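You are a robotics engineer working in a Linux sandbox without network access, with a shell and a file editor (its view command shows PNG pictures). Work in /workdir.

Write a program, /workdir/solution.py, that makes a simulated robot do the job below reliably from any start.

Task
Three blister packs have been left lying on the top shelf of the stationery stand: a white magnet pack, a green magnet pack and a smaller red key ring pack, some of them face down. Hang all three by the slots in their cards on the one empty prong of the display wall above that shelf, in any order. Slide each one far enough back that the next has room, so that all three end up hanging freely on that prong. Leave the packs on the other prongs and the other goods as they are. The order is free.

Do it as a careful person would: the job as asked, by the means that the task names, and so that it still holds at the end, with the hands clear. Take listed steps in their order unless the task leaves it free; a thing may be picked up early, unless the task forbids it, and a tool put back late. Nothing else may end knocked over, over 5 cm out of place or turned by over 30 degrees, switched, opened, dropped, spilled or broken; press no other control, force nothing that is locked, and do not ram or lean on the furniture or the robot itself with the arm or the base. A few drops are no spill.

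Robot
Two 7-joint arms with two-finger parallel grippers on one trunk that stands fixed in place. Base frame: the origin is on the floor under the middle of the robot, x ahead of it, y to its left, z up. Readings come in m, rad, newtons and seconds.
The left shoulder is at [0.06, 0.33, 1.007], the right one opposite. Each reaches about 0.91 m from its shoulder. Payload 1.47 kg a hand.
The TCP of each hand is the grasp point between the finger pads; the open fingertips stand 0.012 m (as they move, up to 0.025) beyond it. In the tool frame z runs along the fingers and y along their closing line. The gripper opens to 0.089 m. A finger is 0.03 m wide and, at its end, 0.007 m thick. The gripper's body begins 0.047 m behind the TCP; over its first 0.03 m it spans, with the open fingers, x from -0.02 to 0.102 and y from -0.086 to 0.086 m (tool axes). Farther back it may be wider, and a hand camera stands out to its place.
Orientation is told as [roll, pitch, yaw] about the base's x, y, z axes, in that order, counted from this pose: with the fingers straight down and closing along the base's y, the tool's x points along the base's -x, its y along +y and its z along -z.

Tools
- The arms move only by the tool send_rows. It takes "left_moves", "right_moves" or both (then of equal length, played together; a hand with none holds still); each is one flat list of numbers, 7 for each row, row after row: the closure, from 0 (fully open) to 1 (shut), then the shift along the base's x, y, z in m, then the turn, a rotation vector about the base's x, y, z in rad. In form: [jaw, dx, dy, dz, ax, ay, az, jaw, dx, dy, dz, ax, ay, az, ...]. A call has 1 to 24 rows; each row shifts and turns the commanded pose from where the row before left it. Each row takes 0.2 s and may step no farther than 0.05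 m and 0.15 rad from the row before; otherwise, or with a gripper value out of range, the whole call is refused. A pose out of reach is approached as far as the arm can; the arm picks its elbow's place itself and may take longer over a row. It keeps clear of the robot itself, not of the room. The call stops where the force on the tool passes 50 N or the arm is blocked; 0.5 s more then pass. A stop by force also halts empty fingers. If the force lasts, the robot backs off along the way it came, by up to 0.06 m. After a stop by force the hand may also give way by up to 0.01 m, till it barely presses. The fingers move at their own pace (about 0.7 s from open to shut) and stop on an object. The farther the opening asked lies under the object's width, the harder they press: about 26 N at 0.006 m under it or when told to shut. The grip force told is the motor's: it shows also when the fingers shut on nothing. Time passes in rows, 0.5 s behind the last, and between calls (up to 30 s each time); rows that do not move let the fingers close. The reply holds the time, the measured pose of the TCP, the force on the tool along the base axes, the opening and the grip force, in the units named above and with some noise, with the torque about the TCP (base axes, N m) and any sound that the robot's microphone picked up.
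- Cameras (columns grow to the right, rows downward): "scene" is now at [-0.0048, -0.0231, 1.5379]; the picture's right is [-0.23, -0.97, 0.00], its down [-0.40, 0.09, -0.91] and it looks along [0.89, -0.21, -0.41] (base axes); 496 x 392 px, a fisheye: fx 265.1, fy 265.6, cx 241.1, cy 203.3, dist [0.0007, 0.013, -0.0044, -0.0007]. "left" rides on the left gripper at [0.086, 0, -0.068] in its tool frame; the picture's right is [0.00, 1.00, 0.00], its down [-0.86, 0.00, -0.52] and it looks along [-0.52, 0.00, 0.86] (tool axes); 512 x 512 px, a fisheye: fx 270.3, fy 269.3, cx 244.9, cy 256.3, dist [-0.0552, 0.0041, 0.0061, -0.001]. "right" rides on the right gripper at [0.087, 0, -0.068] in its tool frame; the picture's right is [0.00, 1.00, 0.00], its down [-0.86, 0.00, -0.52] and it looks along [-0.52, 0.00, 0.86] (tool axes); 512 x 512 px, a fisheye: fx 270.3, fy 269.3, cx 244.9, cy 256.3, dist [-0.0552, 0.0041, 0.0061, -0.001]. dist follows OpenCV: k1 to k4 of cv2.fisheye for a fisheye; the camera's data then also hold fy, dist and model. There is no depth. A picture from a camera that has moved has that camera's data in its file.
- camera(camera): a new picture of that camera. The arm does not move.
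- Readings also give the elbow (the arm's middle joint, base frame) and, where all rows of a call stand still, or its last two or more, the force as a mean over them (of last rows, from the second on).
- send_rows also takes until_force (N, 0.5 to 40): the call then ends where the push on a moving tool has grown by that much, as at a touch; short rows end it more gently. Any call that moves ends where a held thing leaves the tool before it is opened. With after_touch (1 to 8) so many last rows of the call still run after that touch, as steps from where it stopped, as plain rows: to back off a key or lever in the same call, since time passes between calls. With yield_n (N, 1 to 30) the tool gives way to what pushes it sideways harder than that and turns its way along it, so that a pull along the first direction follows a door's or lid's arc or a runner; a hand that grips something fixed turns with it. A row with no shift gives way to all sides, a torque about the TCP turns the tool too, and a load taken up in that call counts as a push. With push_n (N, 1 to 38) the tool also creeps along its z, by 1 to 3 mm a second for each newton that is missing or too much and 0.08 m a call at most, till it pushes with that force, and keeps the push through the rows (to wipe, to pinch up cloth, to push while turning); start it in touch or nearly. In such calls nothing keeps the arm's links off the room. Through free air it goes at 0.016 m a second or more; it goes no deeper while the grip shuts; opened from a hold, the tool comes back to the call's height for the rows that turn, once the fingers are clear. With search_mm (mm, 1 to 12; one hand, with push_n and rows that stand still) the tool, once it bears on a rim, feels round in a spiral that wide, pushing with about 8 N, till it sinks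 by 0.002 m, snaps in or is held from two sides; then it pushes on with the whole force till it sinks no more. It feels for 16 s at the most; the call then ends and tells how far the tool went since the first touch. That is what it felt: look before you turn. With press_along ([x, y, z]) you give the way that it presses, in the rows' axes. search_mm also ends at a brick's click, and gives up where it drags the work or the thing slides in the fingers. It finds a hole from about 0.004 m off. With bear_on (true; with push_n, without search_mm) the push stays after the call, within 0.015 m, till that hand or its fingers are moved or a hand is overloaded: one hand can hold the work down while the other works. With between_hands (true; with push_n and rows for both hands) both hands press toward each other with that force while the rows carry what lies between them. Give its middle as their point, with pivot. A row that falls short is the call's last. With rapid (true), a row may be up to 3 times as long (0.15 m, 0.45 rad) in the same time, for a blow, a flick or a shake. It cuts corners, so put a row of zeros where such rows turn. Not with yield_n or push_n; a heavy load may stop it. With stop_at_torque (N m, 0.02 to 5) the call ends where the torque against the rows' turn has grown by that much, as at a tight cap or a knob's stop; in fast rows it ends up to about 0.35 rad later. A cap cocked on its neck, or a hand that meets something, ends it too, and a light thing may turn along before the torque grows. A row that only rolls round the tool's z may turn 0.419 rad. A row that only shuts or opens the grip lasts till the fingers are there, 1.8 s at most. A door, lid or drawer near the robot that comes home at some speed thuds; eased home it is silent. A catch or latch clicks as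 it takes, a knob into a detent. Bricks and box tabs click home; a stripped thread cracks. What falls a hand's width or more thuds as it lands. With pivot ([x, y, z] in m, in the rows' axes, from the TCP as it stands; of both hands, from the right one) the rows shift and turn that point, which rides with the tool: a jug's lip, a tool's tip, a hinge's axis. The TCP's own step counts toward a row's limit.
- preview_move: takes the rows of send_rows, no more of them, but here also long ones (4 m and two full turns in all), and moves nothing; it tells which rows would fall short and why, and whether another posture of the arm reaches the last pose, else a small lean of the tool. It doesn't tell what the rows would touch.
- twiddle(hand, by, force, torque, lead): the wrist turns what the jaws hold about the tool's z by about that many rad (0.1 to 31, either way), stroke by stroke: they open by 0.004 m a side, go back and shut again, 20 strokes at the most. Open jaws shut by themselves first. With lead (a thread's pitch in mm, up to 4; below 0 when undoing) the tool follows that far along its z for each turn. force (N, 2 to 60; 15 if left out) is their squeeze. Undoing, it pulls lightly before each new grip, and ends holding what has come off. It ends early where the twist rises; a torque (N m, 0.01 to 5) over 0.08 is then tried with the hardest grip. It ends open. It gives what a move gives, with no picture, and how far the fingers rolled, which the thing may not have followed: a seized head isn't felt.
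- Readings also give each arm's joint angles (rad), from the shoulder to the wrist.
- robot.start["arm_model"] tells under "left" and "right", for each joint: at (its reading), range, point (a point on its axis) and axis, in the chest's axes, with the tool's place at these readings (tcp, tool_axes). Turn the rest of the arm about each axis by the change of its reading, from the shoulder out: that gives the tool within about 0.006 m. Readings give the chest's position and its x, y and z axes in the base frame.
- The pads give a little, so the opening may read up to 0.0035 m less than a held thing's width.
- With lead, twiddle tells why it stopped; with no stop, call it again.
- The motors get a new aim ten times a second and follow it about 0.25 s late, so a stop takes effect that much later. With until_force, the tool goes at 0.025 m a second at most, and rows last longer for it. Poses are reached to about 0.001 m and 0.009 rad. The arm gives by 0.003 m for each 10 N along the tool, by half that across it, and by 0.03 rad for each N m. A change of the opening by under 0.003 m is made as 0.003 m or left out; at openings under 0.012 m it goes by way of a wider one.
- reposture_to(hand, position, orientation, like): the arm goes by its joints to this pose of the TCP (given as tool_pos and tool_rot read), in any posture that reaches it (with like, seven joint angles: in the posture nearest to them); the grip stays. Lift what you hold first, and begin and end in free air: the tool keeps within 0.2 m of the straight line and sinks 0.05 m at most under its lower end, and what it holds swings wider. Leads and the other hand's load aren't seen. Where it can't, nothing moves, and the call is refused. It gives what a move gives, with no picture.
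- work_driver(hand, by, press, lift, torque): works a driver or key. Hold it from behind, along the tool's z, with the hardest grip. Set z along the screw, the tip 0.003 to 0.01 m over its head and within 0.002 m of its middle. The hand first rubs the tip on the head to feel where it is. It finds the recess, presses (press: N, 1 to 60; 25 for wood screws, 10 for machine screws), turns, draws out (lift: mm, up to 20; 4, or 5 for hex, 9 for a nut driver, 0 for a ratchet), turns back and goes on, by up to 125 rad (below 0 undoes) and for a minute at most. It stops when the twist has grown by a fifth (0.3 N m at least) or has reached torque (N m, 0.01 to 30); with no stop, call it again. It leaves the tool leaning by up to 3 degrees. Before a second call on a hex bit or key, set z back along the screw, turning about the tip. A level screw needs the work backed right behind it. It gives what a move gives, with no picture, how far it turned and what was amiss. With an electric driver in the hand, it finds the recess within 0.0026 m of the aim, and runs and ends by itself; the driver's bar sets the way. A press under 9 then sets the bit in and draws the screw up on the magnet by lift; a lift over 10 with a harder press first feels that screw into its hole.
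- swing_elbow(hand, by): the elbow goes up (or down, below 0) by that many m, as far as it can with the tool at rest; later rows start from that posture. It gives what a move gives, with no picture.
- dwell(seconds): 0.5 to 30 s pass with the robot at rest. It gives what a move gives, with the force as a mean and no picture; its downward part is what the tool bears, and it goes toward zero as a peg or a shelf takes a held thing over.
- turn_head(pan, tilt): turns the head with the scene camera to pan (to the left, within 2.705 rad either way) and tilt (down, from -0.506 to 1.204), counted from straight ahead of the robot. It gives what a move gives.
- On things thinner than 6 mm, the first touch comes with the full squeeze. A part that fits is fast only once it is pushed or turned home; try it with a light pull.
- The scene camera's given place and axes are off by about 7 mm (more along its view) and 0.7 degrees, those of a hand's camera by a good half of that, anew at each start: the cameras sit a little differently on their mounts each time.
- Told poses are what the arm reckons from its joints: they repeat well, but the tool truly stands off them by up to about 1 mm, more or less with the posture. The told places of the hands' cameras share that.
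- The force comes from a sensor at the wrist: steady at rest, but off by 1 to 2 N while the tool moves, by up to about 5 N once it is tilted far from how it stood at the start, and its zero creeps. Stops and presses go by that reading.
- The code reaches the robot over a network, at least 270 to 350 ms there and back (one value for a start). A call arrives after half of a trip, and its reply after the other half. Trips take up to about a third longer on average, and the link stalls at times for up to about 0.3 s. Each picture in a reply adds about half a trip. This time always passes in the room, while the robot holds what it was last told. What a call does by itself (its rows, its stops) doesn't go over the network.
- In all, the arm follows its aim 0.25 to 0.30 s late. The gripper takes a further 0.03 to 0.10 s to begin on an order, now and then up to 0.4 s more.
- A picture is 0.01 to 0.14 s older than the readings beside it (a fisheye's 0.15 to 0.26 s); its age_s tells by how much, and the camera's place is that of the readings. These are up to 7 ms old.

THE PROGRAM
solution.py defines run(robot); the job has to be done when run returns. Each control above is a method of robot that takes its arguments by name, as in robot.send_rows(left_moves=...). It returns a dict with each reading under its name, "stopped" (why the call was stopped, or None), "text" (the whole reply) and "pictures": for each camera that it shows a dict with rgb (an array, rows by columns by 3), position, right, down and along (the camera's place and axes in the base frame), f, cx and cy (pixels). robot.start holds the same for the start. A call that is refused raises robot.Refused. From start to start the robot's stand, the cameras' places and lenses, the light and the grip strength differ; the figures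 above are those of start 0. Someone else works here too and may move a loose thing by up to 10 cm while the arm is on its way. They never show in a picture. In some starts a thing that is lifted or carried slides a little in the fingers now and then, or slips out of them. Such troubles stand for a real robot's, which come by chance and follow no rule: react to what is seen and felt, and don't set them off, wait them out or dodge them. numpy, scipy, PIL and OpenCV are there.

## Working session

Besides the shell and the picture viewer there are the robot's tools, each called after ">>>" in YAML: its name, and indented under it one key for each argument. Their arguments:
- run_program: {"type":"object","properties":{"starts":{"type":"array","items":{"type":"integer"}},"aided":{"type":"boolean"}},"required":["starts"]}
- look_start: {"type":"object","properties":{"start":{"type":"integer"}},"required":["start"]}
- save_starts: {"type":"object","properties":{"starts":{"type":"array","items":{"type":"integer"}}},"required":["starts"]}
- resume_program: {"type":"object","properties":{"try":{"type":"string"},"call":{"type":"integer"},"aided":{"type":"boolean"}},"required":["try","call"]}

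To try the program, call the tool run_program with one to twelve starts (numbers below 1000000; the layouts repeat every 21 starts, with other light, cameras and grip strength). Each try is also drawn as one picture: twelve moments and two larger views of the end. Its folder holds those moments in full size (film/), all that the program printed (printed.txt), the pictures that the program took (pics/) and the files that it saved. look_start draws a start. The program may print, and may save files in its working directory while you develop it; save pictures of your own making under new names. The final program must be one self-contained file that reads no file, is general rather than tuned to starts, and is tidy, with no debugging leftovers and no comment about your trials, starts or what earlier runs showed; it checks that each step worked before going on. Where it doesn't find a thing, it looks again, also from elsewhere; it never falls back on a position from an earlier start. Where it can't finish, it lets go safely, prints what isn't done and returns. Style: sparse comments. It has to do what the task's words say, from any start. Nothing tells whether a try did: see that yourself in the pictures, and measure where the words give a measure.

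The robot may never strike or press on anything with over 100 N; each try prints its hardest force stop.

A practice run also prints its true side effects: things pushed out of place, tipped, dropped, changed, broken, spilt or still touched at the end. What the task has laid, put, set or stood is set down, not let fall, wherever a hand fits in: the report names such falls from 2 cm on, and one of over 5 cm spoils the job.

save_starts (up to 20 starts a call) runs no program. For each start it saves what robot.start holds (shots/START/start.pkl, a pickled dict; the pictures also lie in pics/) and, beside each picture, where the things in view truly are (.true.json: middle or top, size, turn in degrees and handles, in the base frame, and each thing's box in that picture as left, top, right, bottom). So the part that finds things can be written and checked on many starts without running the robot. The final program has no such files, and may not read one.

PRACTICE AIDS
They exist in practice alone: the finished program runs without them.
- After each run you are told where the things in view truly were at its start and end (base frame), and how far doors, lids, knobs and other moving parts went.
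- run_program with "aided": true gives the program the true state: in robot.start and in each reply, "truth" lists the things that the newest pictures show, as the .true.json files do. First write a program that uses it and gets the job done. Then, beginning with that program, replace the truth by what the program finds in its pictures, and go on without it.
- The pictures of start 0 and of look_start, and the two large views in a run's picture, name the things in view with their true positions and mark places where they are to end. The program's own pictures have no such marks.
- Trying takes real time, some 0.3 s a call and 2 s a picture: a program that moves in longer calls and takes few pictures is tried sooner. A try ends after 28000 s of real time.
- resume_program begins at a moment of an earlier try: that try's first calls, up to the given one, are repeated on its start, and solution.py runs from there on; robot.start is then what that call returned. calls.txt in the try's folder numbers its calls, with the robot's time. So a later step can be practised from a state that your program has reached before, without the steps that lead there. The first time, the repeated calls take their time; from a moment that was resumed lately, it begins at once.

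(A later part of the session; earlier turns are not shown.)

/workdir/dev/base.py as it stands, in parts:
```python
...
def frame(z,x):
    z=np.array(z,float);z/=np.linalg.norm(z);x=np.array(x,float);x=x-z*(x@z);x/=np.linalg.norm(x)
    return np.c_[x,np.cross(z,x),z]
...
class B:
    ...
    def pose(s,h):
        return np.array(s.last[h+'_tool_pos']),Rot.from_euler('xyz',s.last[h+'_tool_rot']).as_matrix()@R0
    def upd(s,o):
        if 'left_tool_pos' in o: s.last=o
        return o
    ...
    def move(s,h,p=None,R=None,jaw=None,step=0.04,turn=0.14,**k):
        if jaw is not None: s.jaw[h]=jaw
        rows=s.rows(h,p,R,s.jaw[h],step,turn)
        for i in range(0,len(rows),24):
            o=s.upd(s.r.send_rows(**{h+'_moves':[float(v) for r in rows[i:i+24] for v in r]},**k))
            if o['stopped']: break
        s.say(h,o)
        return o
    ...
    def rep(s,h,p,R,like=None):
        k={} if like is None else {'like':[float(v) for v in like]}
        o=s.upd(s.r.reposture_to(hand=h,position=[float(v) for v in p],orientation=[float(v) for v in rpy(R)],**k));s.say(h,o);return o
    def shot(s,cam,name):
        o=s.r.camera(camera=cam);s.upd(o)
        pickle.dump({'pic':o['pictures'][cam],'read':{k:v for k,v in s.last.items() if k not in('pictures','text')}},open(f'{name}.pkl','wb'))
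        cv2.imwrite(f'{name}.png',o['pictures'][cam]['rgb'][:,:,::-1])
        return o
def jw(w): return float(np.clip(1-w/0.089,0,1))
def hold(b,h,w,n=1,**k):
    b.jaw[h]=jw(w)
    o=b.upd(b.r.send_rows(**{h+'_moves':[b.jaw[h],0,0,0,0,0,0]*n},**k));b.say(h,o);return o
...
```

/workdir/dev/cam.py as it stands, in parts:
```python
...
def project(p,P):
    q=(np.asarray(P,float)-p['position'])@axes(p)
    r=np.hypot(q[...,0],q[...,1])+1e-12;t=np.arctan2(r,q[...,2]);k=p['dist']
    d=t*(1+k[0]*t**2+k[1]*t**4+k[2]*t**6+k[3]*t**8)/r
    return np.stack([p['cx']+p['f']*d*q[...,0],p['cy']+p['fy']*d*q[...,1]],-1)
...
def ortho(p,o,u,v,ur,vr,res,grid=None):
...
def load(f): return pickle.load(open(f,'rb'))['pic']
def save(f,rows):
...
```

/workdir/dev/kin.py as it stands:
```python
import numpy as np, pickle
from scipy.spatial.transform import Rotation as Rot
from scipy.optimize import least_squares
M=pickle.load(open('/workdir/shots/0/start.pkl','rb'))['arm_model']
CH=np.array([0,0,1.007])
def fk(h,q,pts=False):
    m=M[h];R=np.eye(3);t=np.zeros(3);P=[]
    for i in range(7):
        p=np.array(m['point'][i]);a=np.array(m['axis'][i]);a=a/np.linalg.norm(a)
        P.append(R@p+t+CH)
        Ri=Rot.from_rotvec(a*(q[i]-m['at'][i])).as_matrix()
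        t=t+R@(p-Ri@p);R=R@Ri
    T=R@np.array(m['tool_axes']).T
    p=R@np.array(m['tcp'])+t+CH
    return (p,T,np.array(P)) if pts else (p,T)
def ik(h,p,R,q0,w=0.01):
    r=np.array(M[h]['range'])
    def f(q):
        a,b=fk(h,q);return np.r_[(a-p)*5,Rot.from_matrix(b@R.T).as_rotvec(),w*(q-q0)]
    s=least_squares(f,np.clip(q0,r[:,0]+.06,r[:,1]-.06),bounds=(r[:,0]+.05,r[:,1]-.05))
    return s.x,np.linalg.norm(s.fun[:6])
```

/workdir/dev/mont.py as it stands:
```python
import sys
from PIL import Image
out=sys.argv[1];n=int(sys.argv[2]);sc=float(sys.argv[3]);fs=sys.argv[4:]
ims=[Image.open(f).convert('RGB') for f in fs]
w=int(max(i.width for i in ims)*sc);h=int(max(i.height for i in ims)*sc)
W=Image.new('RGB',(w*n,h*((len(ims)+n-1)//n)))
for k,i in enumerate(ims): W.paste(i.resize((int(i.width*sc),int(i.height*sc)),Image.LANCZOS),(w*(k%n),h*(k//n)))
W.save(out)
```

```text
  carry 86.4  0.0416 24.0 [11.0, 0.0, 27.0] ([0.552, -0.118, 0.995], 180.0, 90) []
  carry 90.8  0.0416 24.2 [12.0, 1.0, 27.0] ([0.553, -0.218, 1.096], 180.0, 90) []
  carry 95.1  0.0416 23.8 [11.0, 1.0, 27.0] ([0.553, -0.12, 0.996], 180.0, 90) []
  back 97.9  0.0416 24.4 [11.0, 0.0, 27.0] ([0.531, -0.218, 0.885], -180.0, 90) []
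  down 100.3  0.0416 23.9 [12.0, 0.0, 26.0] ([0.531, -0.219, 0.789], -180.0, 90) []

start 7: the program ran to its end; ended at 109 s after 70 calls; force stops 0; side effects: none; picture: runs/008_start7/film.png
truly, at the start (base frame, m): magnet pack middle [0.61, 0.23, 0.785], turned 180.0 degrees; empty shop hook top [0.72, 0.0, 1.24], turned -90.0 degrees; magnet pack middle [0.58, -0.108, 0.785], turned 180.0 degrees; key ring pack middle [0.58, -0.268, 0.785], turned 180.0 degrees; twine pack middle [0.699, 0.162, 1.402], turned -90.0 degrees; eraser pack middle [0.699, -0.163, 1.402], turned -90.0 degrees; padlock pack middle [0.699, 0.0, 1.402], turned -90.0 degrees; key tag pack middle [0.699, -0.163, 1.162], turned -90.0 degrees; binder clip pack middle [0.699, 0.162, 1.162], turned -90.0 degrees
truly, at the end (base frame, m): magnet pack middle [0.61, 0.23, 0.785], turned -180.0 degrees; empty shop hook top [0.72, 0.0, 1.24], turned -90.0 degrees; magnet pack middle [0.58, -0.108, 0.785], turned 180.0 degrees; key ring pack middle [0.513, -0.269, 0.785], turned -180.0 degrees; binder clip pack middle [0.698, -0.325, 1.162], turned -90.0 degrees; key tag pack middle [0.699, 0.325, 1.162], turned -90.0 degrees; sticky notes middle [0.524, -0.396, 0.805], turned -87.0 degrees; sticky notes middle [0.523, 0.267, 0.805], turned -87.0 degrees; sticky notes middle [0.525, 0.363, 0.795], turned -93.0 degrees; magnet pack middle [0.698, -0.488, 1.162], turned -90.0 degrees; magnet pack middle [0.699, 0.487, 1.162], turned -90.0 degrees; sticky notes middle [0.524, -0.396, 0.795], turned -87.0 degrees; sticky notes middle [0.523, 0.267, 0.795], turned -86.0 degrees; binder clip pack middle [0.728, -0.325, 1.162], turned -90.0 degrees; sticky notes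 middle [0.525, 0.363, 0.785], turned -93.0 degrees; sticky notes middle [0.524, -0.396, 0.785], turned -87.0 degrees
left [0.61, 0.23, 0.785] -> [0.61, 0.23, 0.785] 180.0
  shut 20.4  0.0605 25.0 [-1.0, -17.0, 21.0] ([0.611, 0.23, 0.786], 180.0, 90) []
  lift 22.6  0.0605 25.2 [0.0, -17.0, 21.0] ([0.609, 0.23, 0.812], 180.0, 90) []
  lift 24.8  0.0605 24.3 [0.0, -17.0, 21.0] ([0.611, 0.23, 0.886], -180.0, 90) []
  lift 27.1  0.0605 25.1 [-0.0, -17.0, 21.0] ([0.61, 0.229, 1.036], -180.0, 90) []
  turn 29.8  0.0605 25.3 [-0.0, -17.0, 21.0] ([0.627, 0.23, 1.094], 179.0, 90) []
  carry 31.4  0.0605 25.4 [-0.0, -17.0, 21.0] ([0.627, 0.23, 1.094], 179.0, 90) []
  carry 35.9  0.0605 25.0 [-0.0, -16.0, 21.0] ([0.627, 0.129, 0.993], 180.0, 90) []
  carry 40.2  0.0605 25.1 [0.0, -17.0, 22.0] ([0.628, 0.231, 1.093], -179.0, 90) []
  carry 44.6  0.0605 24.8 [1.0, -16.0, 21.0] ([0.627, 0.129, 0.993], 180.0, 90) []
  back 47.3  0.0605 24.7 [1.0, -16.0, 22.0] ([0.61, 0.23, 0.884], 180.0, 90) []
  down 49.7  0.0605 25.0 [0.0, -17.0, 21.0] ([0.61, 0.23, 0.788], -180.0, 90) []
right [0.58, -0.268, 0.785] -> [0.58, -0.268, 0.785] 180.0
  shut 72.7  0.0339 0.0 [10.0, -65.0, 19.0] ([0.516, -0.269, 0.785], -179.0, 90) []
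  lift 74.9  0.0339 0.0 [11.0, -64.0, 46.0] ([0.516, -0.269, 0.785], -179.0, 90) []
  lift 77.0  0.0339 0.0 [9.0, -66.0, 119.0] ([0.516, -0.269, 0.785], -179.0, 90) []
  lift 79.2  0.0339 0.0 [10.0, -64.0, 269.0] ([0.516, -0.269, 0.785], -179.0, 90) []
  turn 81.9  0.0339 0.0 [9.0, -291.0, 147.0] ([0.516, -0.269, 0.785], -179.0, 90) []
  carry 83.5  0.0339 0.1 [9.0, -290.0, 147.0] ([0.516, -0.269, 0.785], -179.0, 90) []
  carry 87.9  0.0339 0.0 [-88.0, -213.0, 87.0] ([0.516, -0.269, 0.785], -179.0, 90) []
  carry 92.2  0.0339 0.0 [9.0, -290.0, 148.0] ([0.516, -0.269, 0.785], -179.0, 90) []
  carry 96.5  0.0339 0.1 [-89.0, -212.0, 86.0] ([0.516, -0.269, 0.785], -179.0, 90) []
  back 99.3  0.0339 0.0 [8.0, -65.0, 120.0] ([0.516, -0.269, 0.785], -179.0, 90) []
  down 101.7  0.0339 0.0 [11.0, -65.0, 23.0] ([0.516, -0.269, 0.785], -179.0, 90) []

start 8: the program ran to its end; ended at 108 s after 70 calls; force stops 0; side effects: none; picture: runs/008_start8/film.png
truly, at the start (base frame, m): magnet pack middle [0.56, 0.28, 0.785], turned 180.0 degrees; empty shop hook top [0.67, 0.05, 1.24], turned -90.0 degrees; magnet pack middle [0.53, -0.058, 0.785], turned 180.0 degrees; key ring pack middle [0.53, -0.218, 0.785], turned 180.0 degrees; eraser pack middle [0.649, -0.113, 1.402], turned -90.0 degrees; twine pack middle [0.649, 0.212, 1.402], turned -90.0 degrees; key tag pack middle [0.649, -0.113, 1.162], turned -90.0 degrees; padlock pack middle [0.649, 0.05, 1.402], turned -90.0 degrees; twine pack middle [0.648, -0.275, 1.402], turned -90.0 degrees; binder clip pack middle [0.649, 0.212, 1.162], turned -90.0 degrees; padlock pack middle [0.679, 0.05, 1.402], turned -90.0 degrees; binder clip pack middle [0.648, -0.275, 1.162], turned -90.0 degrees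; binder clip pack middle [0.679, 0.212, 1.162], turned -90.0 degrees; eraser pack middle [0.649, 0.375, 1.402], turned -90.0 degrees; binder clip pack middle [0.678, -0.275, 1.162], turned -90.0 degrees
truly, at the end (base frame, m): magnet pack middle [0.562, 0.281, 0.785], turned 180.0 degrees; empty shop hook top [0.67, 0.05, 1.24], turned -90.0 degrees; magnet pack middle [0.53, -0.058, 0.785], turned 180.0 degrees; key ring pack middle [0.531, -0.218, 0.785], turned -180.0 degrees; key tag pack middle [0.649, 0.375, 1.162], turned -90.0 degrees; binder clip pack middle [0.648, -0.275, 1.162], turned -90.0 degrees; magnet pack middle [0.648, -0.438, 1.162], turned -90.0 degrees; binder clip pack middle [0.649, 0.212, 1.162], turned -90.0 degrees; sticky notes middle [0.474, -0.346, 0.805], turned -87.0 degrees; binder clip pack middle [0.678, -0.275, 1.162], turned -90.0 degrees; sticky notes middle [0.474, 0.317, 0.805], turned -86.0 degrees; sticky notes middle [0.474, -0.346, 0.795], turned -87.0 degrees; magnet pack middle [0.649, 0.537, 1.162], turned -90.0 degrees; sticky notes middle [0.474, 0.317, 0.795], turned -86.0 degrees; sticky notes middle [0.475, 0.413, 0.795], turned -93.0 degrees; binder clip pack middle [0.679, 0.212, 1.162], turned -90.0 degrees
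left [0.56, 0.28, 0.785] -> [0.56, 0.28, 0.785] 180.0
  shut 21.9  0.0608 21.5 [-1.0, -19.0, 21.0] ([0.562, 0.28, 0.786], -180.0, 90) []
  lift 24.0  0.0605 21.3 [-1.0, -20.0, 22.0] ([0.56, 0.279, 0.812], 180.0, 90) []
  lift 26.1  0.0605 21.8 [-1.0, -20.0, 22.0] ([0.562, 0.279, 0.885], 180.0, 90) []
  lift 28.4  0.0605 21.4 [-0.0, -18.0, 21.0] ([0.562, 0.28, 1.036], 180.0, 89) []
  turn 31.1  0.0605 21.6 [-0.0, -19.0, 21.0] ([0.578, 0.28, 1.094], -180.0, 90) []
  carry 32.6  0.0605 21.0 [-1.0, -19.0, 21.0] ([0.577, 0.28, 1.094], 179.0, 90) []
  carry 36.9  0.0605 21.5 [0.0, -19.0, 21.0] ([0.578, 0.179, 0.993], -180.0, 90) []
  carry 41.2  0.0605 21.3 [0.0, -19.0, 21.0] ([0.579, 0.28, 1.094], -180.0, 90) []
  carry 45.6  0.0605 21.1 [-0.0, -20.0, 21.0] ([0.577, 0.179, 0.993], 180.0, 90) []
  back 48.4  0.0605 21.1 [-1.0, -19.0, 21.0] ([0.562, 0.279, 0.886], 180.0, 90) []
  down 50.7  0.0605 21.6 [-1.0, -19.0, 21.0] ([0.562, 0.28, 0.79], 180.0, 90) []
right [0.53, -0.218, 0.785] -> [0.53, -0.218, 0.785] 180.0
  shut 72.7  0.0418 22.7 [11.0, -0.0, 27.0] ([0.531, -0.218, 0.786], -180.0, 90) []
  lift 74.8  0.0418 22.1 [11.0, 0.0, 28.0] ([0.53, -0.218, 0.813], -180.0, 90) []
  lift 77.0  0.0418 22.1 [11.0, -0.0, 27.0] ([0.531, -0.218, 0.886], 180.0, 90) []
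  lift 79.1  0.0418 22.3 [12.0, -0.0, 27.0] ([0.531, -0.217, 1.035], 180.0, 90) []
  turn 81.8  0.0418 22.2 [11.0, 0.0, 27.0] ([0.553, -0.217, 1.097], -180.0, 90) []
  carry 83.3  0.0418 21.7 [11.0, 0.0, 27.0] ([0.552, -0.218, 1.096], -180.0, 90) []
  carry 87.7  0.0418 21.9 [12.0, -0.0, 27.0] ([0.552, -0.117, 0.995], -180.0, 90) []
  carry 92.0  0.0418 22.2 [11.0, -0.0, 27.0] ([0.552, -0.218, 1.096], -180.0, 90) []
  carry 96.3  0.0418 22.3 [11.0, -0.0, 27.0] ([0.552, -0.118, 0.996], 180.0, 90) []
  back 99.0  0.0418 22.5 [11.0, 0.0, 28.0] ([0.531, -0.218, 0.885], 180.0, 90) []
  down 101.3  0.0418 22.4 [11.0, -1.0, 28.0] ([0.53, -0.218, 0.789], -180.0, 90) []

start 9: the program ran to its end; ended at 110 s after 70 calls; force stops 0; side effects: none; picture: runs/008_start9/film.png
truly, at the start (base frame, m): magnet pack middle [0.61, 0.23, 0.785], turned 180.0 degrees; empty shop hook top [0.72, 0.0, 1.24], turned -90.0 degrees; magnet pack middle [0.58, -0.108, 0.785], turned 180.0 degrees; key ring pack middle [0.58, -0.268, 0.785], turned 180.0 degrees; twine pack middle [0.699, 0.162, 1.402], turned -90.0 degrees; eraser pack middle [0.699, -0.163, 1.402], turned -90.0 degrees; padlock pack middle [0.699, 0.0, 1.402], turned -90.0 degrees; binder clip pack middle [0.699, 0.162, 1.162], turned -90.0 degrees; key tag pack middle [0.699, -0.163, 1.162], turned -90.0 degrees
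truly, at the end (base frame, m): magnet pack middle [0.612, 0.23, 0.785], turned 180.0 degrees; empty shop hook top [0.72, 0.0, 1.24], turned -90.0 degrees; magnet pack middle [0.58, -0.108, 0.785], turned 180.0 degrees; key ring pack middle [0.707, -0.275, 0.785], turned 144.0 degrees; binder clip pack middle [0.696, -0.327, 1.162], turned -94.0 degrees; key tag pack middle [0.699, 0.325, 1.162], turned -90.0 degrees; sticky notes middle [0.524, -0.396, 0.805], turned -87.0 degrees; sticky notes middle [0.523, 0.267, 0.805], turned -87.0 degrees; sticky notes middle [0.525, 0.363, 0.795], turned -93.0 degrees; magnet pack middle [0.698, -0.488, 1.162], turned -90.0 degrees; magnet pack middle [0.699, 0.487, 1.162], turned -90.0 degrees; sticky notes middle [0.524, -0.396, 0.795], turned -87.0 degrees; sticky notes middle [0.523, 0.267, 0.795], turned -86.0 degrees; binder clip pack middle [0.728, -0.325, 1.162], turned -90.0 degrees; sticky notes middle [0.525, 0.363, 0.785], turned -93.0 degrees; sticky notes middle [0.524, -0.396, 0.785], turned -87.0 degrees
left [0.61, 0.23, 0.785] -> [0.61, 0.23, 0.785] 180.0
  shut 19.6  0.0605 24.5 [-1.0, -18.0, 20.0] ([0.612, 0.23, 0.786], 180.0, 90) []
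  lift 21.8  0.0605 25.6 [-0.0, -18.0, 20.0] ([0.61, 0.23, 0.812], 180.0, 90) []
  lift 24.0  0.0605 24.8 [-1.0, -18.0, 21.0] ([0.612, 0.23, 0.885], -180.0, 90) []
  lift 26.2  0.0605 25.2 [-0.0, -18.0, 20.0] ([0.611, 0.23, 1.036], 180.0, 90) []
  turn 29.1  0.0605 25.5 [-1.0, -17.0, 21.0] ([0.629, 0.23, 1.094], 179.0, 90) []
  carry 30.8  0.0605 25.1 [-1.0, -17.0, 20.0] ([0.629, 0.23, 1.095], -179.0, 90) []
  carry 35.2  0.0605 24.2 [-1.0, -18.0, 21.0] ([0.627, 0.129, 0.994], -180.0, 90) []
  carry 39.6  0.0605 25.5 [-1.0, -17.0, 21.0] ([0.628, 0.23, 1.092], 180.0, 90) []
  carry 44.3  0.0605 25.4 [-1.0, -17.0, 21.0] ([0.629, 0.131, 0.994], -180.0, 90) []
  back 47.1  0.0605 25.5 [-1.0, -18.0, 22.0] ([0.612, 0.23, 0.884], 180.0, 90) []
  down 49.5  0.0605 24.8 [0.0, -18.0, 21.0] ([0.611, 0.23, 0.789], 180.0, 90) []
right [0.58, -0.268, 0.785] -> [0.63, -0.296, 0.786] 179.0
  shut 72.2  0.042 25.8 [10.0, 1.0, 26.0] ([0.632, -0.297, 0.785], 179.0, 90) []
  lift 74.4  0.042 26.0 [10.0, 1.0, 25.0] ([0.631, -0.297, 0.813], 179.0, 90) []
  lift 76.7  0.042 25.3 [9.0, 1.0, 25.0] ([0.632, -0.297, 0.886], 179.0, 90) []
  lift 78.8  0.042 25.6 [9.0, -1.0, 25.0] ([0.63, -0.298, 1.035], 179.0, 90) []
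  turn 81.8 stopped in row 7 (right hand): the held thing left the tool; 0.0341 0.0 [26.0, -211.0, 262.0] ([0.707, -0.275, 0.785], 144.0, 90) ['heard: thud']
  carry 83.4  0.0341 0.0 [27.0, -210.0, 262.0] ([0.707, -0.275, 0.785], 144.0, 90) []
  carry 87.9  0.0341 0.1 [-69.0, -128.0, 201.0] ([0.707, -0.275, 0.785], 144.0, 90) []
  carry 92.3  0.0341 0.0 [27.0, -209.0, 262.0] ([0.707, -0.275, 0.785], 144.0, 90) []
  carry 96.8  0.0341 0.1 [-67.0, -130.0, 200.0] ([0.707, -0.275, 0.785], 144.0, 90) []
  back 99.7  0.0341 0.0 [34.0, 78.0, 125.0] ([0.707, -0.275, 0.785], 144.0, 90) []
  down 102.2  0.0341 0.0 [33.0, 75.0, 30.0] ([0.707, -0.275, 0.785], 144.0, 90) []

start 10: the program ran to its end; ended at 107 s after 70 calls; force stops 0; side effects: none; picture: runs/008_start10/film.png
truly, at the start (base frame, m): magnet pack middle [0.56, 0.28, 0.785], turned 180.0 degrees; empty shop hook top [0.67, 0.05, 1.24], turned -90.0 degrees; magnet pack middle [0.53, -0.058, 0.785], turned 180.0 degrees; key ring pack middle [0.53, -0.218, 0.785], turned 180.0 degrees; eraser pack middle [0.649, -0.113, 1.402], turned -90.0 degrees; padlock pack middle [0.649, 0.05, 1.402], turned -90.0 degrees; key tag pack middle [0.649, -0.113, 1.162], turned -90.0 degrees; twine pack middle [0.648, -0.275, 1.402], turned -90.0 degrees; binder clip pack middle [0.649, 0.212, 1.162], turned -90.0 degrees; binder clip pack middle [0.648, -0.275, 1.162], turned -90.0 degrees; binder clip pack middle [0.679, 0.212, 1.162], turned -90.0 degrees; eraser pack middle [0.649, 0.375, 1.402], turned -90.0 degrees; binder clip pack middle [0.678, -0.275, 1.162], turned -90.0 degrees
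truly, at the end (base frame, m): magnet pack middle [0.561, 0.28, 0.785], turned 180.0 degrees; empty shop hook top [0.67, 0.05, 1.24], turned -90.0 degrees; magnet pack middle [0.53, -0.058, 0.785], turned 180.0 degrees; key ring pack middle [0.589, -0.128, 0.791], turned -175.0 degrees; key tag pack middle [0.649, 0.375, 1.162], turned -90.0 degrees; binder clip pack middle [0.648, -0.275, 1.162], turned -90.0 degrees; magnet pack middle [0.648, -0.438, 1.162], turned -90.0 degrees; binder clip pack middle [0.649, 0.212, 1.162], turned -90.0 degrees; binder clip pack middle [0.678, -0.275, 1.162], turned -90.0 degrees; sticky notes middle [0.474, -0.346, 0.805], turned -87.0 degrees; sticky notes middle [0.474, 0.317, 0.805], turned -86.0 degrees; sticky notes middle [0.474, -0.346, 0.795], turned -87.0 degrees; sticky notes middle [0.474, 0.317, 0.795], turned -86.0 degrees; magnet pack middle [0.649, 0.537, 1.162], turned -90.0 degrees; sticky notes middle [0.475, 0.413, 0.795], turned -93.0 degrees; binder clip pack middle [0.679, 0.212, 1.162], turned -90.0 degrees
left [0.56, 0.28, 0.785] -> [0.56, 0.28, 0.785] 180.0
  shut 21.6  0.0609 24.7 [-0.0, -17.0, 22.0] ([0.561, 0.28, 0.785], -180.0, 90) []
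  lift 23.8  0.0603 24.5 [-1.0, -17.0, 21.0] ([0.561, 0.282, 0.812], -179.0, 90) []
  lift 26.0  0.0603 24.8 [-1.0, -18.0, 22.0] ([0.561, 0.28, 0.885], -180.0, 90) []
  lift 28.2  0.0603 24.7 [-1.0, -18.0, 20.0] ([0.562, 0.279, 1.036], -180.0, 90) []
  turn 30.9  0.0603 25.0 [0.0, -17.0, 21.0] ([0.577, 0.28, 1.094], -179.0, 89) []
  carry 32.5  0.0603 25.2 [-0.0, -17.0, 21.0] ([0.577, 0.28, 1.093], -180.0, 90) []
  carry 36.9  0.0603 25.0 [-1.0, -17.0, 21.0] ([0.577, 0.18, 0.995], -179.0, 90) []
  carry 41.2  0.0603 25.0 [0.0, -17.0, 21.0] ([0.577, 0.281, 1.093], -179.0, 90) []
  carry 45.6  0.0603 25.1 [-0.0, -16.0, 21.0] ([0.577, 0.18, 0.993], -179.0, 90) []
  back 48.9  0.0603 25.2 [-1.0, -17.0, 21.0] ([0.561, 0.281, 0.885], -180.0, 90) []
  down 51.4  0.0603 24.1 [-0.0, -17.0, 21.0] ([0.561, 0.28, 0.79], -180.0, 90) []
right [0.53, -0.218, 0.785] -> [0.53, -0.218, 0.785] 180.0
  shut 72.2  0.042 25.6 [11.0, 0.0, 28.0] ([0.53, -0.218, 0.785], -180.0, 90) []
  lift 74.4  0.042 25.0 [12.0, -0.0, 27.0] ([0.529, -0.218, 0.813], 180.0, 90) []
  lift 76.6  0.042 25.2 [11.0, 0.0, 27.0] ([0.53, -0.218, 0.885], -180.0, 90) []
  lift 78.8  0.042 25.6 [11.0, 0.0, 27.0] ([0.53, -0.219, 1.035], -180.0, 90) []
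  turn 81.6  0.042 25.5 [11.0, 1.0, 28.0] ([0.552, -0.218, 1.097], -180.0, 90) []
  carry 83.2  0.042 24.6 [11.0, 0.0, 27.0] ([0.551, -0.219, 1.096], -180.0, 90) []
  carry 87.7  0.042 25.2 [11.0, -1.0, 27.0] ([0.551, -0.118, 0.995], 180.0, 90) []
  carry 92.0  0.042 24.8 [11.0, -1.0, 27.0] ([0.551, -0.219, 1.095], -180.0, 90) []
  carry 95.2 stopped in row 9 (right hand): the held thing left the tool; 0.0348 0.1 [50.0, -172.0, 212.0] ([0.589, -0.128, 0.791], -175.0, 90) ['heard: thud']
  back 98.0  0.0348 0.1 [101.0, 59.0, 122.0] ([0.589, -0.128, 0.791], -175.0, 90) []
  down 100.4  0.0348 0.1 [102.0, 59.0, 25.0] ([0.589, -0.128, 0.791], -175.0, 90) []
```

```bash
cd /workdir/dev; cat > t.py <<'E'
from cam import *
d=pickle.load(open('../shots/0/start.pkl','rb'))
p=d['pictures']['left'];s=load('../runs/004_start0/scene0.pkl')
a=ortho(p,[0,0,0.74],[0,-1,0],[-1,0,0],(-0.55,0.55),(-0.3,0.1),0.001,0.05)
b=ortho(s,[0,0,0.78],[0,-1,0],[-1,0,0],(-0.7,0.7),(-0.78,-0.36),0.001,0.05)
save('/tmp/a.png',[a,b])
E
python3 t.py; cat > t2.py <<'E'
from kin import *
from base import frame
np.set_printoptions(precision=2,suppress=True,linewidth=150)
rng=np.random.default_rng(0)
for h in ('right',):
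  for y in (-0.15,0.0):
    for psi in (0,0.4):
      for side in (1,-1):
        z=np.array([np.cos(psi),np.sin(psi),0]);R=frame(z,side*np.cross([0,0,1],z))
        sols=[]
        for k in range(14):
            q0=rng.uniform(-1,1,7)*[1.5,1,1.5,0,3,1.5,3]+[0.5,0,0,2.5,0,0,0]
            q,e=ik(h,np.array([0.40,y,0.787]),R,q0,0.003)
            if e<3e-3: sols.append(q)
        print(h,y,psi,side,len(sols))
        for q in sorted(sols,key=lambda q:abs(q[2]))[:3]:
            P=fk(h,q,True)[2];print('   ',q,'elb',P[3],'wr',P[4])
E
python3 t2.py
```

```text
right -0.15 0 1 11
    [ 0.92  0.64  0.16  2.74 -2.06  1.77  1.73] elb [ 0.18 -0.15  1.21] wr [ 0.15 -0.14  0.86]
    [ 1.33  1.27 -0.19  2.51  1.23 -1.61 -0.92] elb [ 0.14 -0.05  1.04] wr [ 0.15 -0.2   0.73]
    [ 1.33  1.27 -0.19  2.51  1.23 -1.61 -0.92] elb [ 0.14 -0.05  1.04] wr [ 0.15 -0.2   0.73]
right -0.15 0 -1 13
    [ 1.09  0.63  0.03  2.73 -2.02  1.68 -1.38] elb [ 0.16 -0.14  1.21] wr [ 0.15 -0.14  0.86]
    [ 1.28  0.64 -0.12  2.72 -1.97  1.59 -1.34] elb [ 0.13 -0.12  1.21] wr [ 0.15 -0.13  0.86]
    [ 1.33  1.27 -0.18  2.51  1.23 -1.61  2.22] elb [ 0.14 -0.05  1.04] wr [ 0.15 -0.2   0.73]
right -0.15 0.4 1 9
    [ 0.4   0.68  0.15  2.93 -3.    2.05  1.54] elb [ 0.26 -0.23  1.2 ] wr [ 0.17 -0.25  0.86]
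    [ 1.04  0.69 -0.17  2.91 -2.61  1.91  1.89] elb [ 0.18 -0.14  1.2 ] wr [ 0.16 -0.22  0.86]
    [0.05 0.73 0.3  2.93 3.   2.05 1.3 ] elb [ 0.29 -0.3   1.19] wr [ 0.18 -0.26  0.86]
right -0.15 0.4 -1 13
    [ 0.05  0.74  0.3   2.93  3.    2.05 -1.84] elb [ 0.29 -0.3   1.19] wr [ 0.18 -0.26  0.86]
    [ 0.05  0.73  0.3   2.93  3.    2.05 -1.84] elb [ 0.29 -0.3   1.19] wr [ 0.18 -0.26  0.86]
    [ 1.53  0.81 -0.43  2.87 -2.36  1.7  -1.01] elb [ 0.09 -0.09  1.17] wr [ 0.16 -0.21  0.85]
right 0.0 0 1 14
    [ 1.28  1.22  0.01  2.03  1.28 -1.61 -1.48] elb [ 0.14 -0.05  1.06] wr [ 0.15 -0.01  0.71]
    [ 1.51  0.72 -0.21  2.35 -1.78  1.42  1.51] elb [ 0.08 -0.1   1.19] wr [ 0.15 -0.    0.86]
    [ 1.57  0.73 -0.27  2.34 -1.76  1.38  1.52] elb [ 0.07 -0.1   1.19] wr [ 0.15 -0.    0.86]
right 0.0 0 -1 12
    [ 1.28  1.22  0.01  2.02  1.28 -1.61  1.66] elb [ 0.14 -0.05  1.06] wr [ 0.15 -0.01  0.71]
    [ 1.28  1.22  0.01  2.02  1.28 -1.61  1.66] elb [ 0.14 -0.05  1.06] wr [ 0.15 -0.01  0.71]
    [ 1.28  1.22  0.01  2.02  1.28 -1.61  1.66] elb [ 0.14 -0.05  1.06] wr [ 0.15 -0.01  0.71]
right 0.0 0.4 1 12
    [ 1.32  0.65 -0.15  2.58 -2.35  1.57  1.7 ] elb [ 0.12 -0.12  1.21] wr [ 0.17 -0.09  0.86]
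    [ 1.45  1.25 -0.29  2.33  0.9  -1.61 -1.07] elb [ 0.11 -0.04  1.05] wr [ 0.19 -0.13  0.72]
    [ 1.45  1.25 -0.29  2.33  0.9  -1.61 -1.07] elb [ 0.11 -0.04  1.05] wr [ 0.19 -0.13  0.72]
right 0.0 0.4 -1 12
    [ 1.45  1.25 -0.29  2.33  0.9  -1.61  2.07] elb [ 0.11 -0.04  1.05] wr [ 0.19 -0.13  0.72]
    [ 1.45  1.25 -0.29  2.33  0.9  -1.61  2.07] elb [ 0.11 -0.04  1.05] wr [ 0.19 -0.13  0.72]
    [ 1.45  1.25 -0.29  2.33  0.9  -1.61  2.07] elb [ 0.11 -0.04  1.05] wr [ 0.19 -0.13  0.72]
```

View /tmp/a.png

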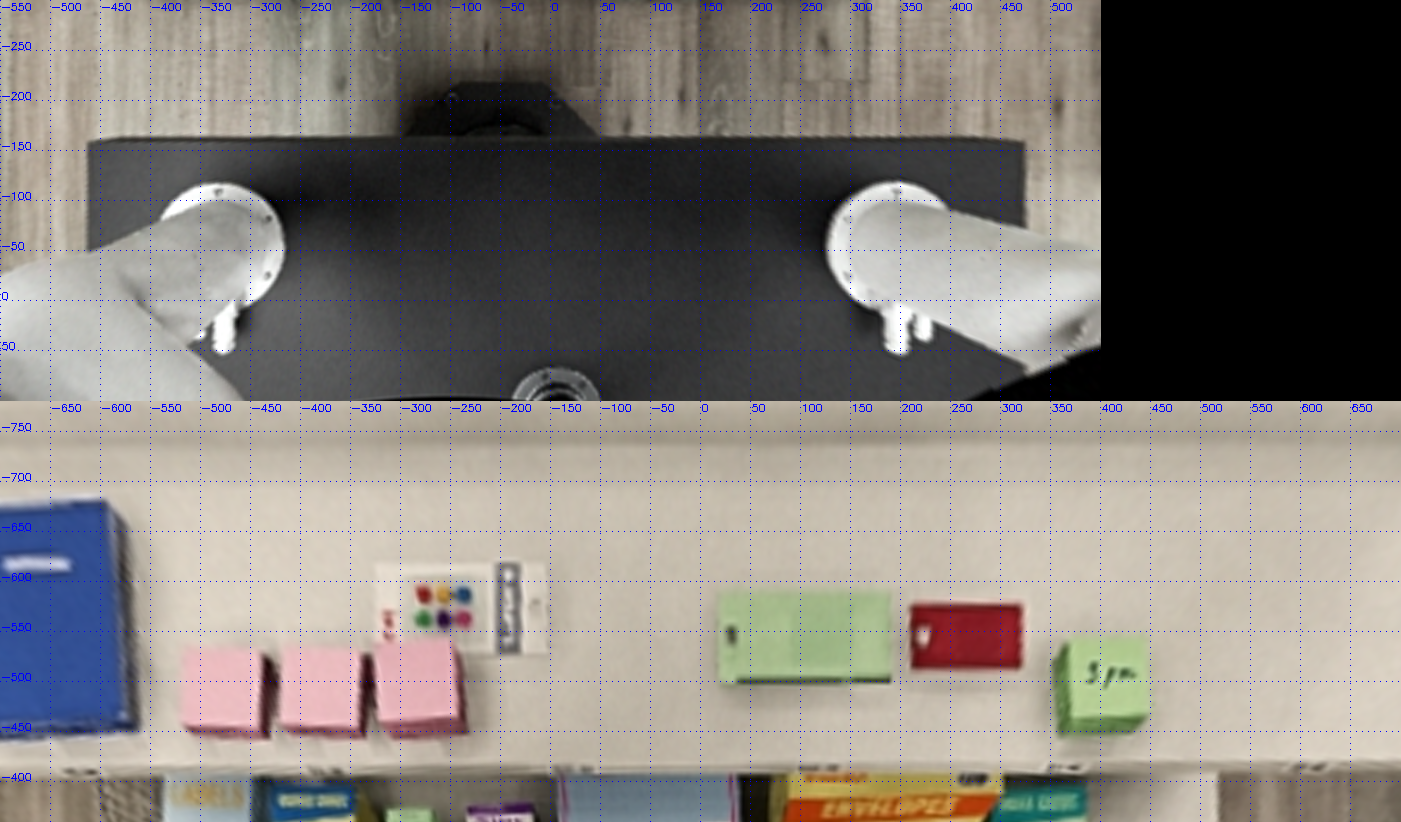

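```bash
cd /workdir/dev; cat > e6.py <<'E'
def run(robot):
    b=B(robot);b.q=1
    say=b.say;quiet=lambda h,o:(say(h,o) if o['stopped'] and 'changed' not in o['stopped'] else None)
    b.say=quiet
    b.move('left',[0.3,0.35,1.15])
    h='right';R=frame([0,0,-1],[0,1,0]);g=np.array([0.53,-0.1257,0.785])
    b.move(h,g+[-0.03,0,0.2],R,jaw=jw(0.068));b.move(h,g+[0,0,0.035],R)
    b.move(h,g+[0,0,0.01],R,step=0.003,until_force=2)
    b.move(h,b.pose(h)[0]-[0,0,0.0005],R)
    for d in (0.003,-0.004): hold(b,h,0.058+d)
    say(h,b.last);z=b.pose(h)[0][2]
    R2=frame([0,0,-1],[1,0,0])
    def rel(d,w=(0,0,0),n=1,**k):
        o=b.upd(robot.send_rows(**{h+'_moves':[b.jaw[h],*(np.array(d)/n),*(np.array(w)/n)]*n},**k));say(h,o);return o
    rel([0,0.07,0],n=5)
    rel([0,0,0],[0,0,-np.pi/2],n=14)
    rel([-0.53+0.42-0.045+0.0673,0,0],n=8)
    hold(b,h,0.07);b.move(h,b.pose(h)[0]+[0,0,0.06]);b.shot(h,'edge')
    b.move(h,b.pose(h)[0]+[-0.08,0,0.08],jaw=jw(0.025))
    P=frame([1,0,0],[0,1,0])
    b.say=say
    p=np.array([0.35,-0.0557,0.787])
    try: b.rep(h,p+[0,0,0.08],P,like=[1.3,0.7,-0.1,2.6,-1.9,1.5,1.6])
    except robot.Refused as e: print(e)
    b.move(h,p,P,step=0.02);b.shot(h,'pre')
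    b.move('left',[0.40,0.08,1.0],frame([0,0,-1],[0,-1,0]));b.shot('left','top0')
    b.move(h,[0.408-0.0245,-0.0557,0.787],P,step=0.005,until_force=4);b.shot(h,'in')
    hold(b,h,0);hold(b,h,0,2);b.shot(h,'shut');b.shot('left','top1')
    O=frame([np.cos(.7),0,-np.sin(.7)],[0,-1,0])
    b.move('left',[0.45,0.2,1.2]);b.move('left',[0.565,0.086,1.291],O);b.shot('left','obs0')
    b.move(h,[0.385,-0.0557,0.80],P,step=0.01)
    b.move(h,[0.47,-0.05,0.90],P)
    P2=frame([1,0,0],[0,-1,0])
    for a in (np.pi/2,np.pi): b.move(h,[0.47,-0.05,0.92],Rot.from_rotvec([-a,0,0]).as_matrix()@P if 0 else Rot.from_rotvec([SG*a,0,0]).as_matrix()@P)
    b.shot(h,'rolled')
    for ph,s in ((1.0,[0.59,0,1.26]),(0.75,[0.59,0,1.25]),(0.45,[0.59,0,1.25])):
        u=np.array([np.sin(ph),0,np.cos(ph)]);b.move(h,np.array(s)-u*0.148,frame(u,[0,-1,0]));b.shot('left','obs%d'%(ph*100));b.shot(h,'own%d'%(ph*100))
    b.shot('scene','s')
SG=-1
E
cat base.py e6.py > ../solution.py
```

```text
(no output)
```

>>> run_program:
  starts: [0]

```text
start 0: the program ran to its end; ended at 66 s after 43 calls; force stops 0; side effects: peg pack is still touched; picture: runs/009_start0/film.png
truly, at the start (base frame, m): magnet pack middle [0.56, 0.23, 0.785], turned 180.0 degrees; empty shop hook top [0.67, 0.0, 1.24], turned -90.0 degrees; magnet pack middle [0.53, -0.108, 0.785], turned 180.0 degrees; key ring pack middle [0.53, -0.268, 0.785], turned 180.0 degrees; twine pack middle [0.649, 0.162, 1.402], turned -90.0 degrees; padlock pack middle [0.649, 0.0, 1.402], turned -90.0 degrees; eraser pack middle [0.649, -0.163, 1.402], turned -90.0 degrees; binder clip pack middle [0.649, 0.162, 1.162], turned -90.0 degrees; padlock pack middle [0.679, 0.0, 1.402], turned -90.0 degrees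; key tag pack middle [0.649, -0.163, 1.162], turned -90.0 degrees; binder clip pack middle [0.679, 0.162, 1.162], turned -90.0 degrees; twine pack middle [0.648, -0.325, 1.402], turned -90.0 degrees; eraser pack middle [0.649, 0.325, 1.402], turned -90.0 degrees; binder clip pack middle [0.648, -0.325, 1.162], turned -90.0 degrees; key tag pack middle [0.649, 0.325, 1.162], turned -90.0 degrees
truly, at the end (base frame, m): magnet pack middle [0.56, 0.23, 0.785], turned 180.0 degrees; empty shop hook top [0.67, 0.0, 1.24], turned -90.0 degrees; magnet pack middle [0.558, -0.001, 1.188], turned -90.0 degrees; key ring pack middle [0.53, -0.268, 0.785], turned 180.0 degrees; twine pack middle [0.649, 0.162, 1.402], turned -90.0 degrees; padlock pack middle [0.649, 0.0, 1.402], turned -90.0 degrees; padlock pack middle [0.679, 0.0, 1.402], turned -90.0 degrees; binder clip pack middle [0.649, 0.162, 1.162], turned -90.0 degrees; binder clip pack middle [0.679, 0.162, 1.162], turned -90.0 degrees; key tag pack middle [0.649, -0.163, 1.162], turned -90.0 degrees; eraser pack middle [0.649, 0.325, 1.402], turned -90.0 degrees; eraser pack middle [0.649, -0.163, 1.402], turned -90.0 degrees; key tag pack middle [0.649, 0.325, 1.162], turned -90.0 degrees; binder clip pack middle [0.648, -0.325, 1.162], turned -90.0 degrees; binder clip pack middle [0.678, -0.325, 1.162], turned -90.0 degrees; sticky notes middle [0.474, 0.267, 0.805], turned -86.0 degrees
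p  [0.3498, -0.0561, 0.8668] [1.569, 0.003, -1.573] F [0.0, -1.3, -0.7] T [-0.1, -0.06, 0.22] w 0.0252 0.0 q [1.3, 0.31, 0.11, 2.68, -1.74, 1.58, 1.42]
right 31.3 stop  [0.3505, -0.0552, 0.7876] [1.571, -0.003, -1.565] F [-0.3, -1.3, -0.1] T [-0.1, 0.04, 0.22] w 0.0252 0.0 q [1.3, 0.65, 0.1, 2.54, -1.76, 1.64, 1.6]
left 35.0 stop  [0.4002, 0.0797, 1.0] [0.005, -0.004, 1.576] F [-0.3, -0.5, 0.2] T [0.07, -0.05, 0.0] w 0.0888 0.0 q [0.43, -0.18, 0.19, 2.13, 0.04, 1.19, -0.96]
right 37.8 stop  [0.3836, -0.0552, 0.7863] [1.571, -0.004, -1.576] F [-0.5, -1.1, -0.7] T [-0.11, -0.06, 0.19] w 0.0252 0.0 q [1.25, 0.66, 0.04, 2.51, -1.85, 1.61, 1.59]
right 39.7 stop  [0.3839, -0.0555, 0.7871] [1.572, -0.002, -1.576] F [-0.1, -1.0, 0.9] T [-0.06, -0.06, 0.18] w 0.0029 22.6 q [1.25, 0.66, 0.04, 2.52, -1.85, 1.61, 1.59]
right 40.9 stop  [0.3839, -0.0556, 0.7871] [1.572, -0.002, -1.576] F [0.1, -0.7, 1.4] T [-0.06, -0.07, 0.17] w 0.0029 23.1 q [1.25, 0.66, 0.04, 2.52, -1.85, 1.61, 1.59]
left 44.0 stop  [0.4503, 0.1999, 1.2002] [0.002, 0.002, 1.573] F [-0.3, -0.4, -0.3] T [0.05, -0.05, 0.0] w 0.0888 0.1 q [0.31, -0.13, 0.01, 1.5, 0.0, 1.77, -1.25]
left 46.2 stop  [0.5646, 0.085, 1.291] [-0.871, -0.002, 1.564] F [-0.5, 0.2, 0.0] T [-0.04, -0.07, -0.01] w 0.0888 0.0 q [0.35, -0.17, 0.22, 1.66, -0.5, 0.93, -0.85]
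right 48.0 stop  [0.3846, -0.0553, 0.7995] [1.571, -0.003, -1.567] F [-0.3, -1.1, -0.7] T [-0.1, -0.02, 0.17] w 0.0029 22.7 q [1.25, 0.6, 0.04, 2.55, -1.86, 1.6, 1.57]
right 49.6 stop  [0.4701, -0.0505, 0.8998] [1.573, 0.005, -1.567] F [-0.1, -1.7, -0.7] T [-0.11, -0.02, 0.26] w 0.0029 22.9 q [1.1, 0.27, -0.09, 2.56, -2.1, 1.39, 1.32]
right 52.9 stop  [0.4705, -0.0505, 0.9206] [2.349, -1.566, -2.349] F [-0.4, -1.5, -1.0] T [-0.11, -0.05, 0.24] w 0.0029 22.7 q [1.14, 0.2, -0.14, 2.58, -2.1, 1.36, -0.3]
right 56.1 stop  [0.4702, -0.0505, 0.9204] [-1.571, 0.004, 1.574] F [-0.1, -1.1, -0.8] T [-0.1, -0.02, 0.19] w 0.0029 22.5 q [1.23, 0.2, -0.23, 2.58, -2.1, 1.34, -1.87]
right 59.0 stop  [0.465, 0.0004, 1.1807] [-2.142, -0.002, 1.567] F [-0.5, -1.8, -1.6] T [-0.27, -0.04, 0.26] w 0.0029 23.7 q [1.23, -0.03, -0.18, 2.44, -2.31, 1.7, -2.2]
right 61.5 stop  [0.4896, -0.0007, 1.1413] [-2.389, 0.004, 1.567] F [-0.6, -2.1, -1.4] T [-0.35, 0.06, 0.24] w 0.0029 23.2 q [1.25, 0.3, -0.3, 2.35, -2.39, 1.99, -1.97]
right 63.8 stop  [0.5255, 0.0008, 1.1167] [-2.698, 0.0, 1.581] F [-0.9, -1.5, -1.5] T [-0.32, 0.16, 0.13] w 0.0029 22.7 q [1.14, 0.69, -0.36, 2.08, -2.42, 2.25, -1.78]
```

```bash
cd /workdir/runs/009_start0; head -6 printed.txt | cut -c1-130; python3 /workdir/dev/mont.py /tmp/a.png 4 0.78 edge.png in.png top1.png obs0.png obs100.png obs75.png own75.png s.png
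```

```text
right 13.8 stop  [0.5309, -0.1252, 0.8101] [0.004, 0.004, -1.567] F [0.1, 0.6, 4.8] T [0.16, 0.05, -0.03] w 0.0583 15.4 q [0.59, 0
right 15.7 stop  [0.5302, -0.0563, 0.8098] [0.002, 0.004, -1.567] F [-1.2, -2.1, 5.2] T [0.14, -0.05, 0.02] w 0.0583 15.8 q [0.66,
right 19.3 stop  [0.5306, -0.0553, 0.8098] [0.002, 0.005, -3.136] F [-0.6, -1.0, 5.1] T [0.18, -0.05, 0.01] w 0.0583 16.0 q [0.92,
right 21.8 stop  [0.4433, -0.0554, 0.8097] [0.002, 0.005, -3.136] F [2.0, -0.2, 4.8] T [0.09, 0.1, -0.02] w 0.0583 15.8 q [1.06, 0
right 29.6 stop  [0.3498, -0.0561, 0.8668] [1.569, 0.003, -1.573] F [0.0, -1.3, -0.7] T [-0.1, -0.06, 0.22] w 0.0252 0.0 q [1.3, 0
right 31.3 stop  [0.3505, -0.0552, 0.7876] [1.571, -0.003, -1.565] F [-0.3, -1.3, -0.1] T [-0.1, 0.04, 0.22] w 0.0252 0.0 q [1.3, 
```

View /tmp/a.png

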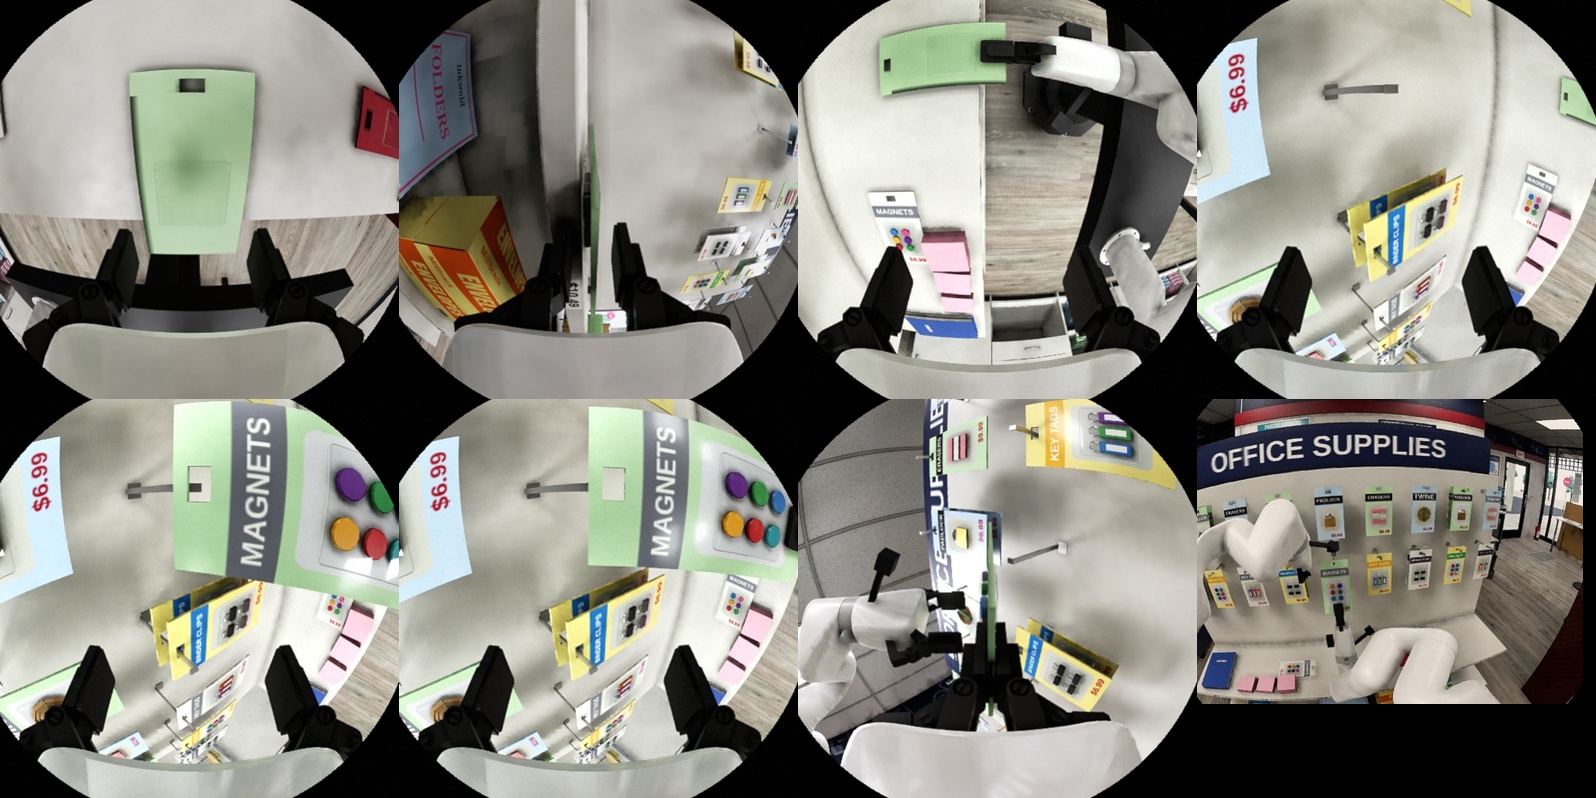

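```bash
cd /workdir/dev; cat > t.py <<'E'
from cam import *
from scipy.spatial.transform import Rotation as Rot
R0=np.diag([-1.,1,-1])
def totool(d,h):
    p=dict(d['pictures'][h]);t=np.array(d[h+'_tool_pos']);R=Rot.from_euler('xyz',d[h+'_tool_rot']).as_matrix()@R0
    p['position']=(p['position']-t)@R
    for k in('right','down','along'):p[k]=p[k]@R
    return p
if __name__=='__main__':
    P=[totool(pickle.load(open(f'../shots/{s}/start.pkl','rb')),h) for s in range(40) for h in('left','right')]
    print(np.array([p['position'] for p in P]).mean(0),np.array([p['position'] for p in P]).std(0),np.array([p['along'] for p in P]).std(0), np.std([p['f'] for p in P]))
    rows=[]
    for sg in(1,-1):
        ims=[ortho(p,[0,sg*0.0444,0],[1,0,0],[0,0,-1],(-0.03,0.045),(-0.025,0.035),0.00022) for p in P]
        m=np.median(np.array(ims),0).astype(np.uint8)
        r=[m]+[ims[k] for k in (0,5,12)]
        r=[np.clip((i/255.)**0.5*255,0,255).astype(np.uint8) for i in r]
        for im in r:
            for g in np.arange(-30,45,10): im[::4,int(round((g+30)/.22))]=(255,0,0);cv2.putText(im,str(g),(int((g+30)/.22),10),0,.35,(255,0,0))
            for g in np.arange(-20,35,10): im[int(round((g+25)/.22)),::4]=(255,0,0);cv2.putText(im,str(-g),(0,int((g+25)/.22)),0,.35,(255,0,0))
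        rows.append(r)
    rows.append([cv2.resize(np.clip((P[k]['rgb'][285:445,b:b+110]/255.)**.5*255,0,255).astype(np.uint8),None,fx=3,fy=3,interpolation=cv2.INTER_CUBIC) for k,b in((0,60),(0,325),(5,60),(5,325))])
    save('/tmp/a.png',rows)
E
python3 t.py
```

```text
[ 8.65305811e-02 -6.33683845e-05 -6.76525027e-02] [0.00050622 0.0004375  0.0003088 ] [0.00079058 0.00099829 0.00047621] 5.684341886080802e-14
```

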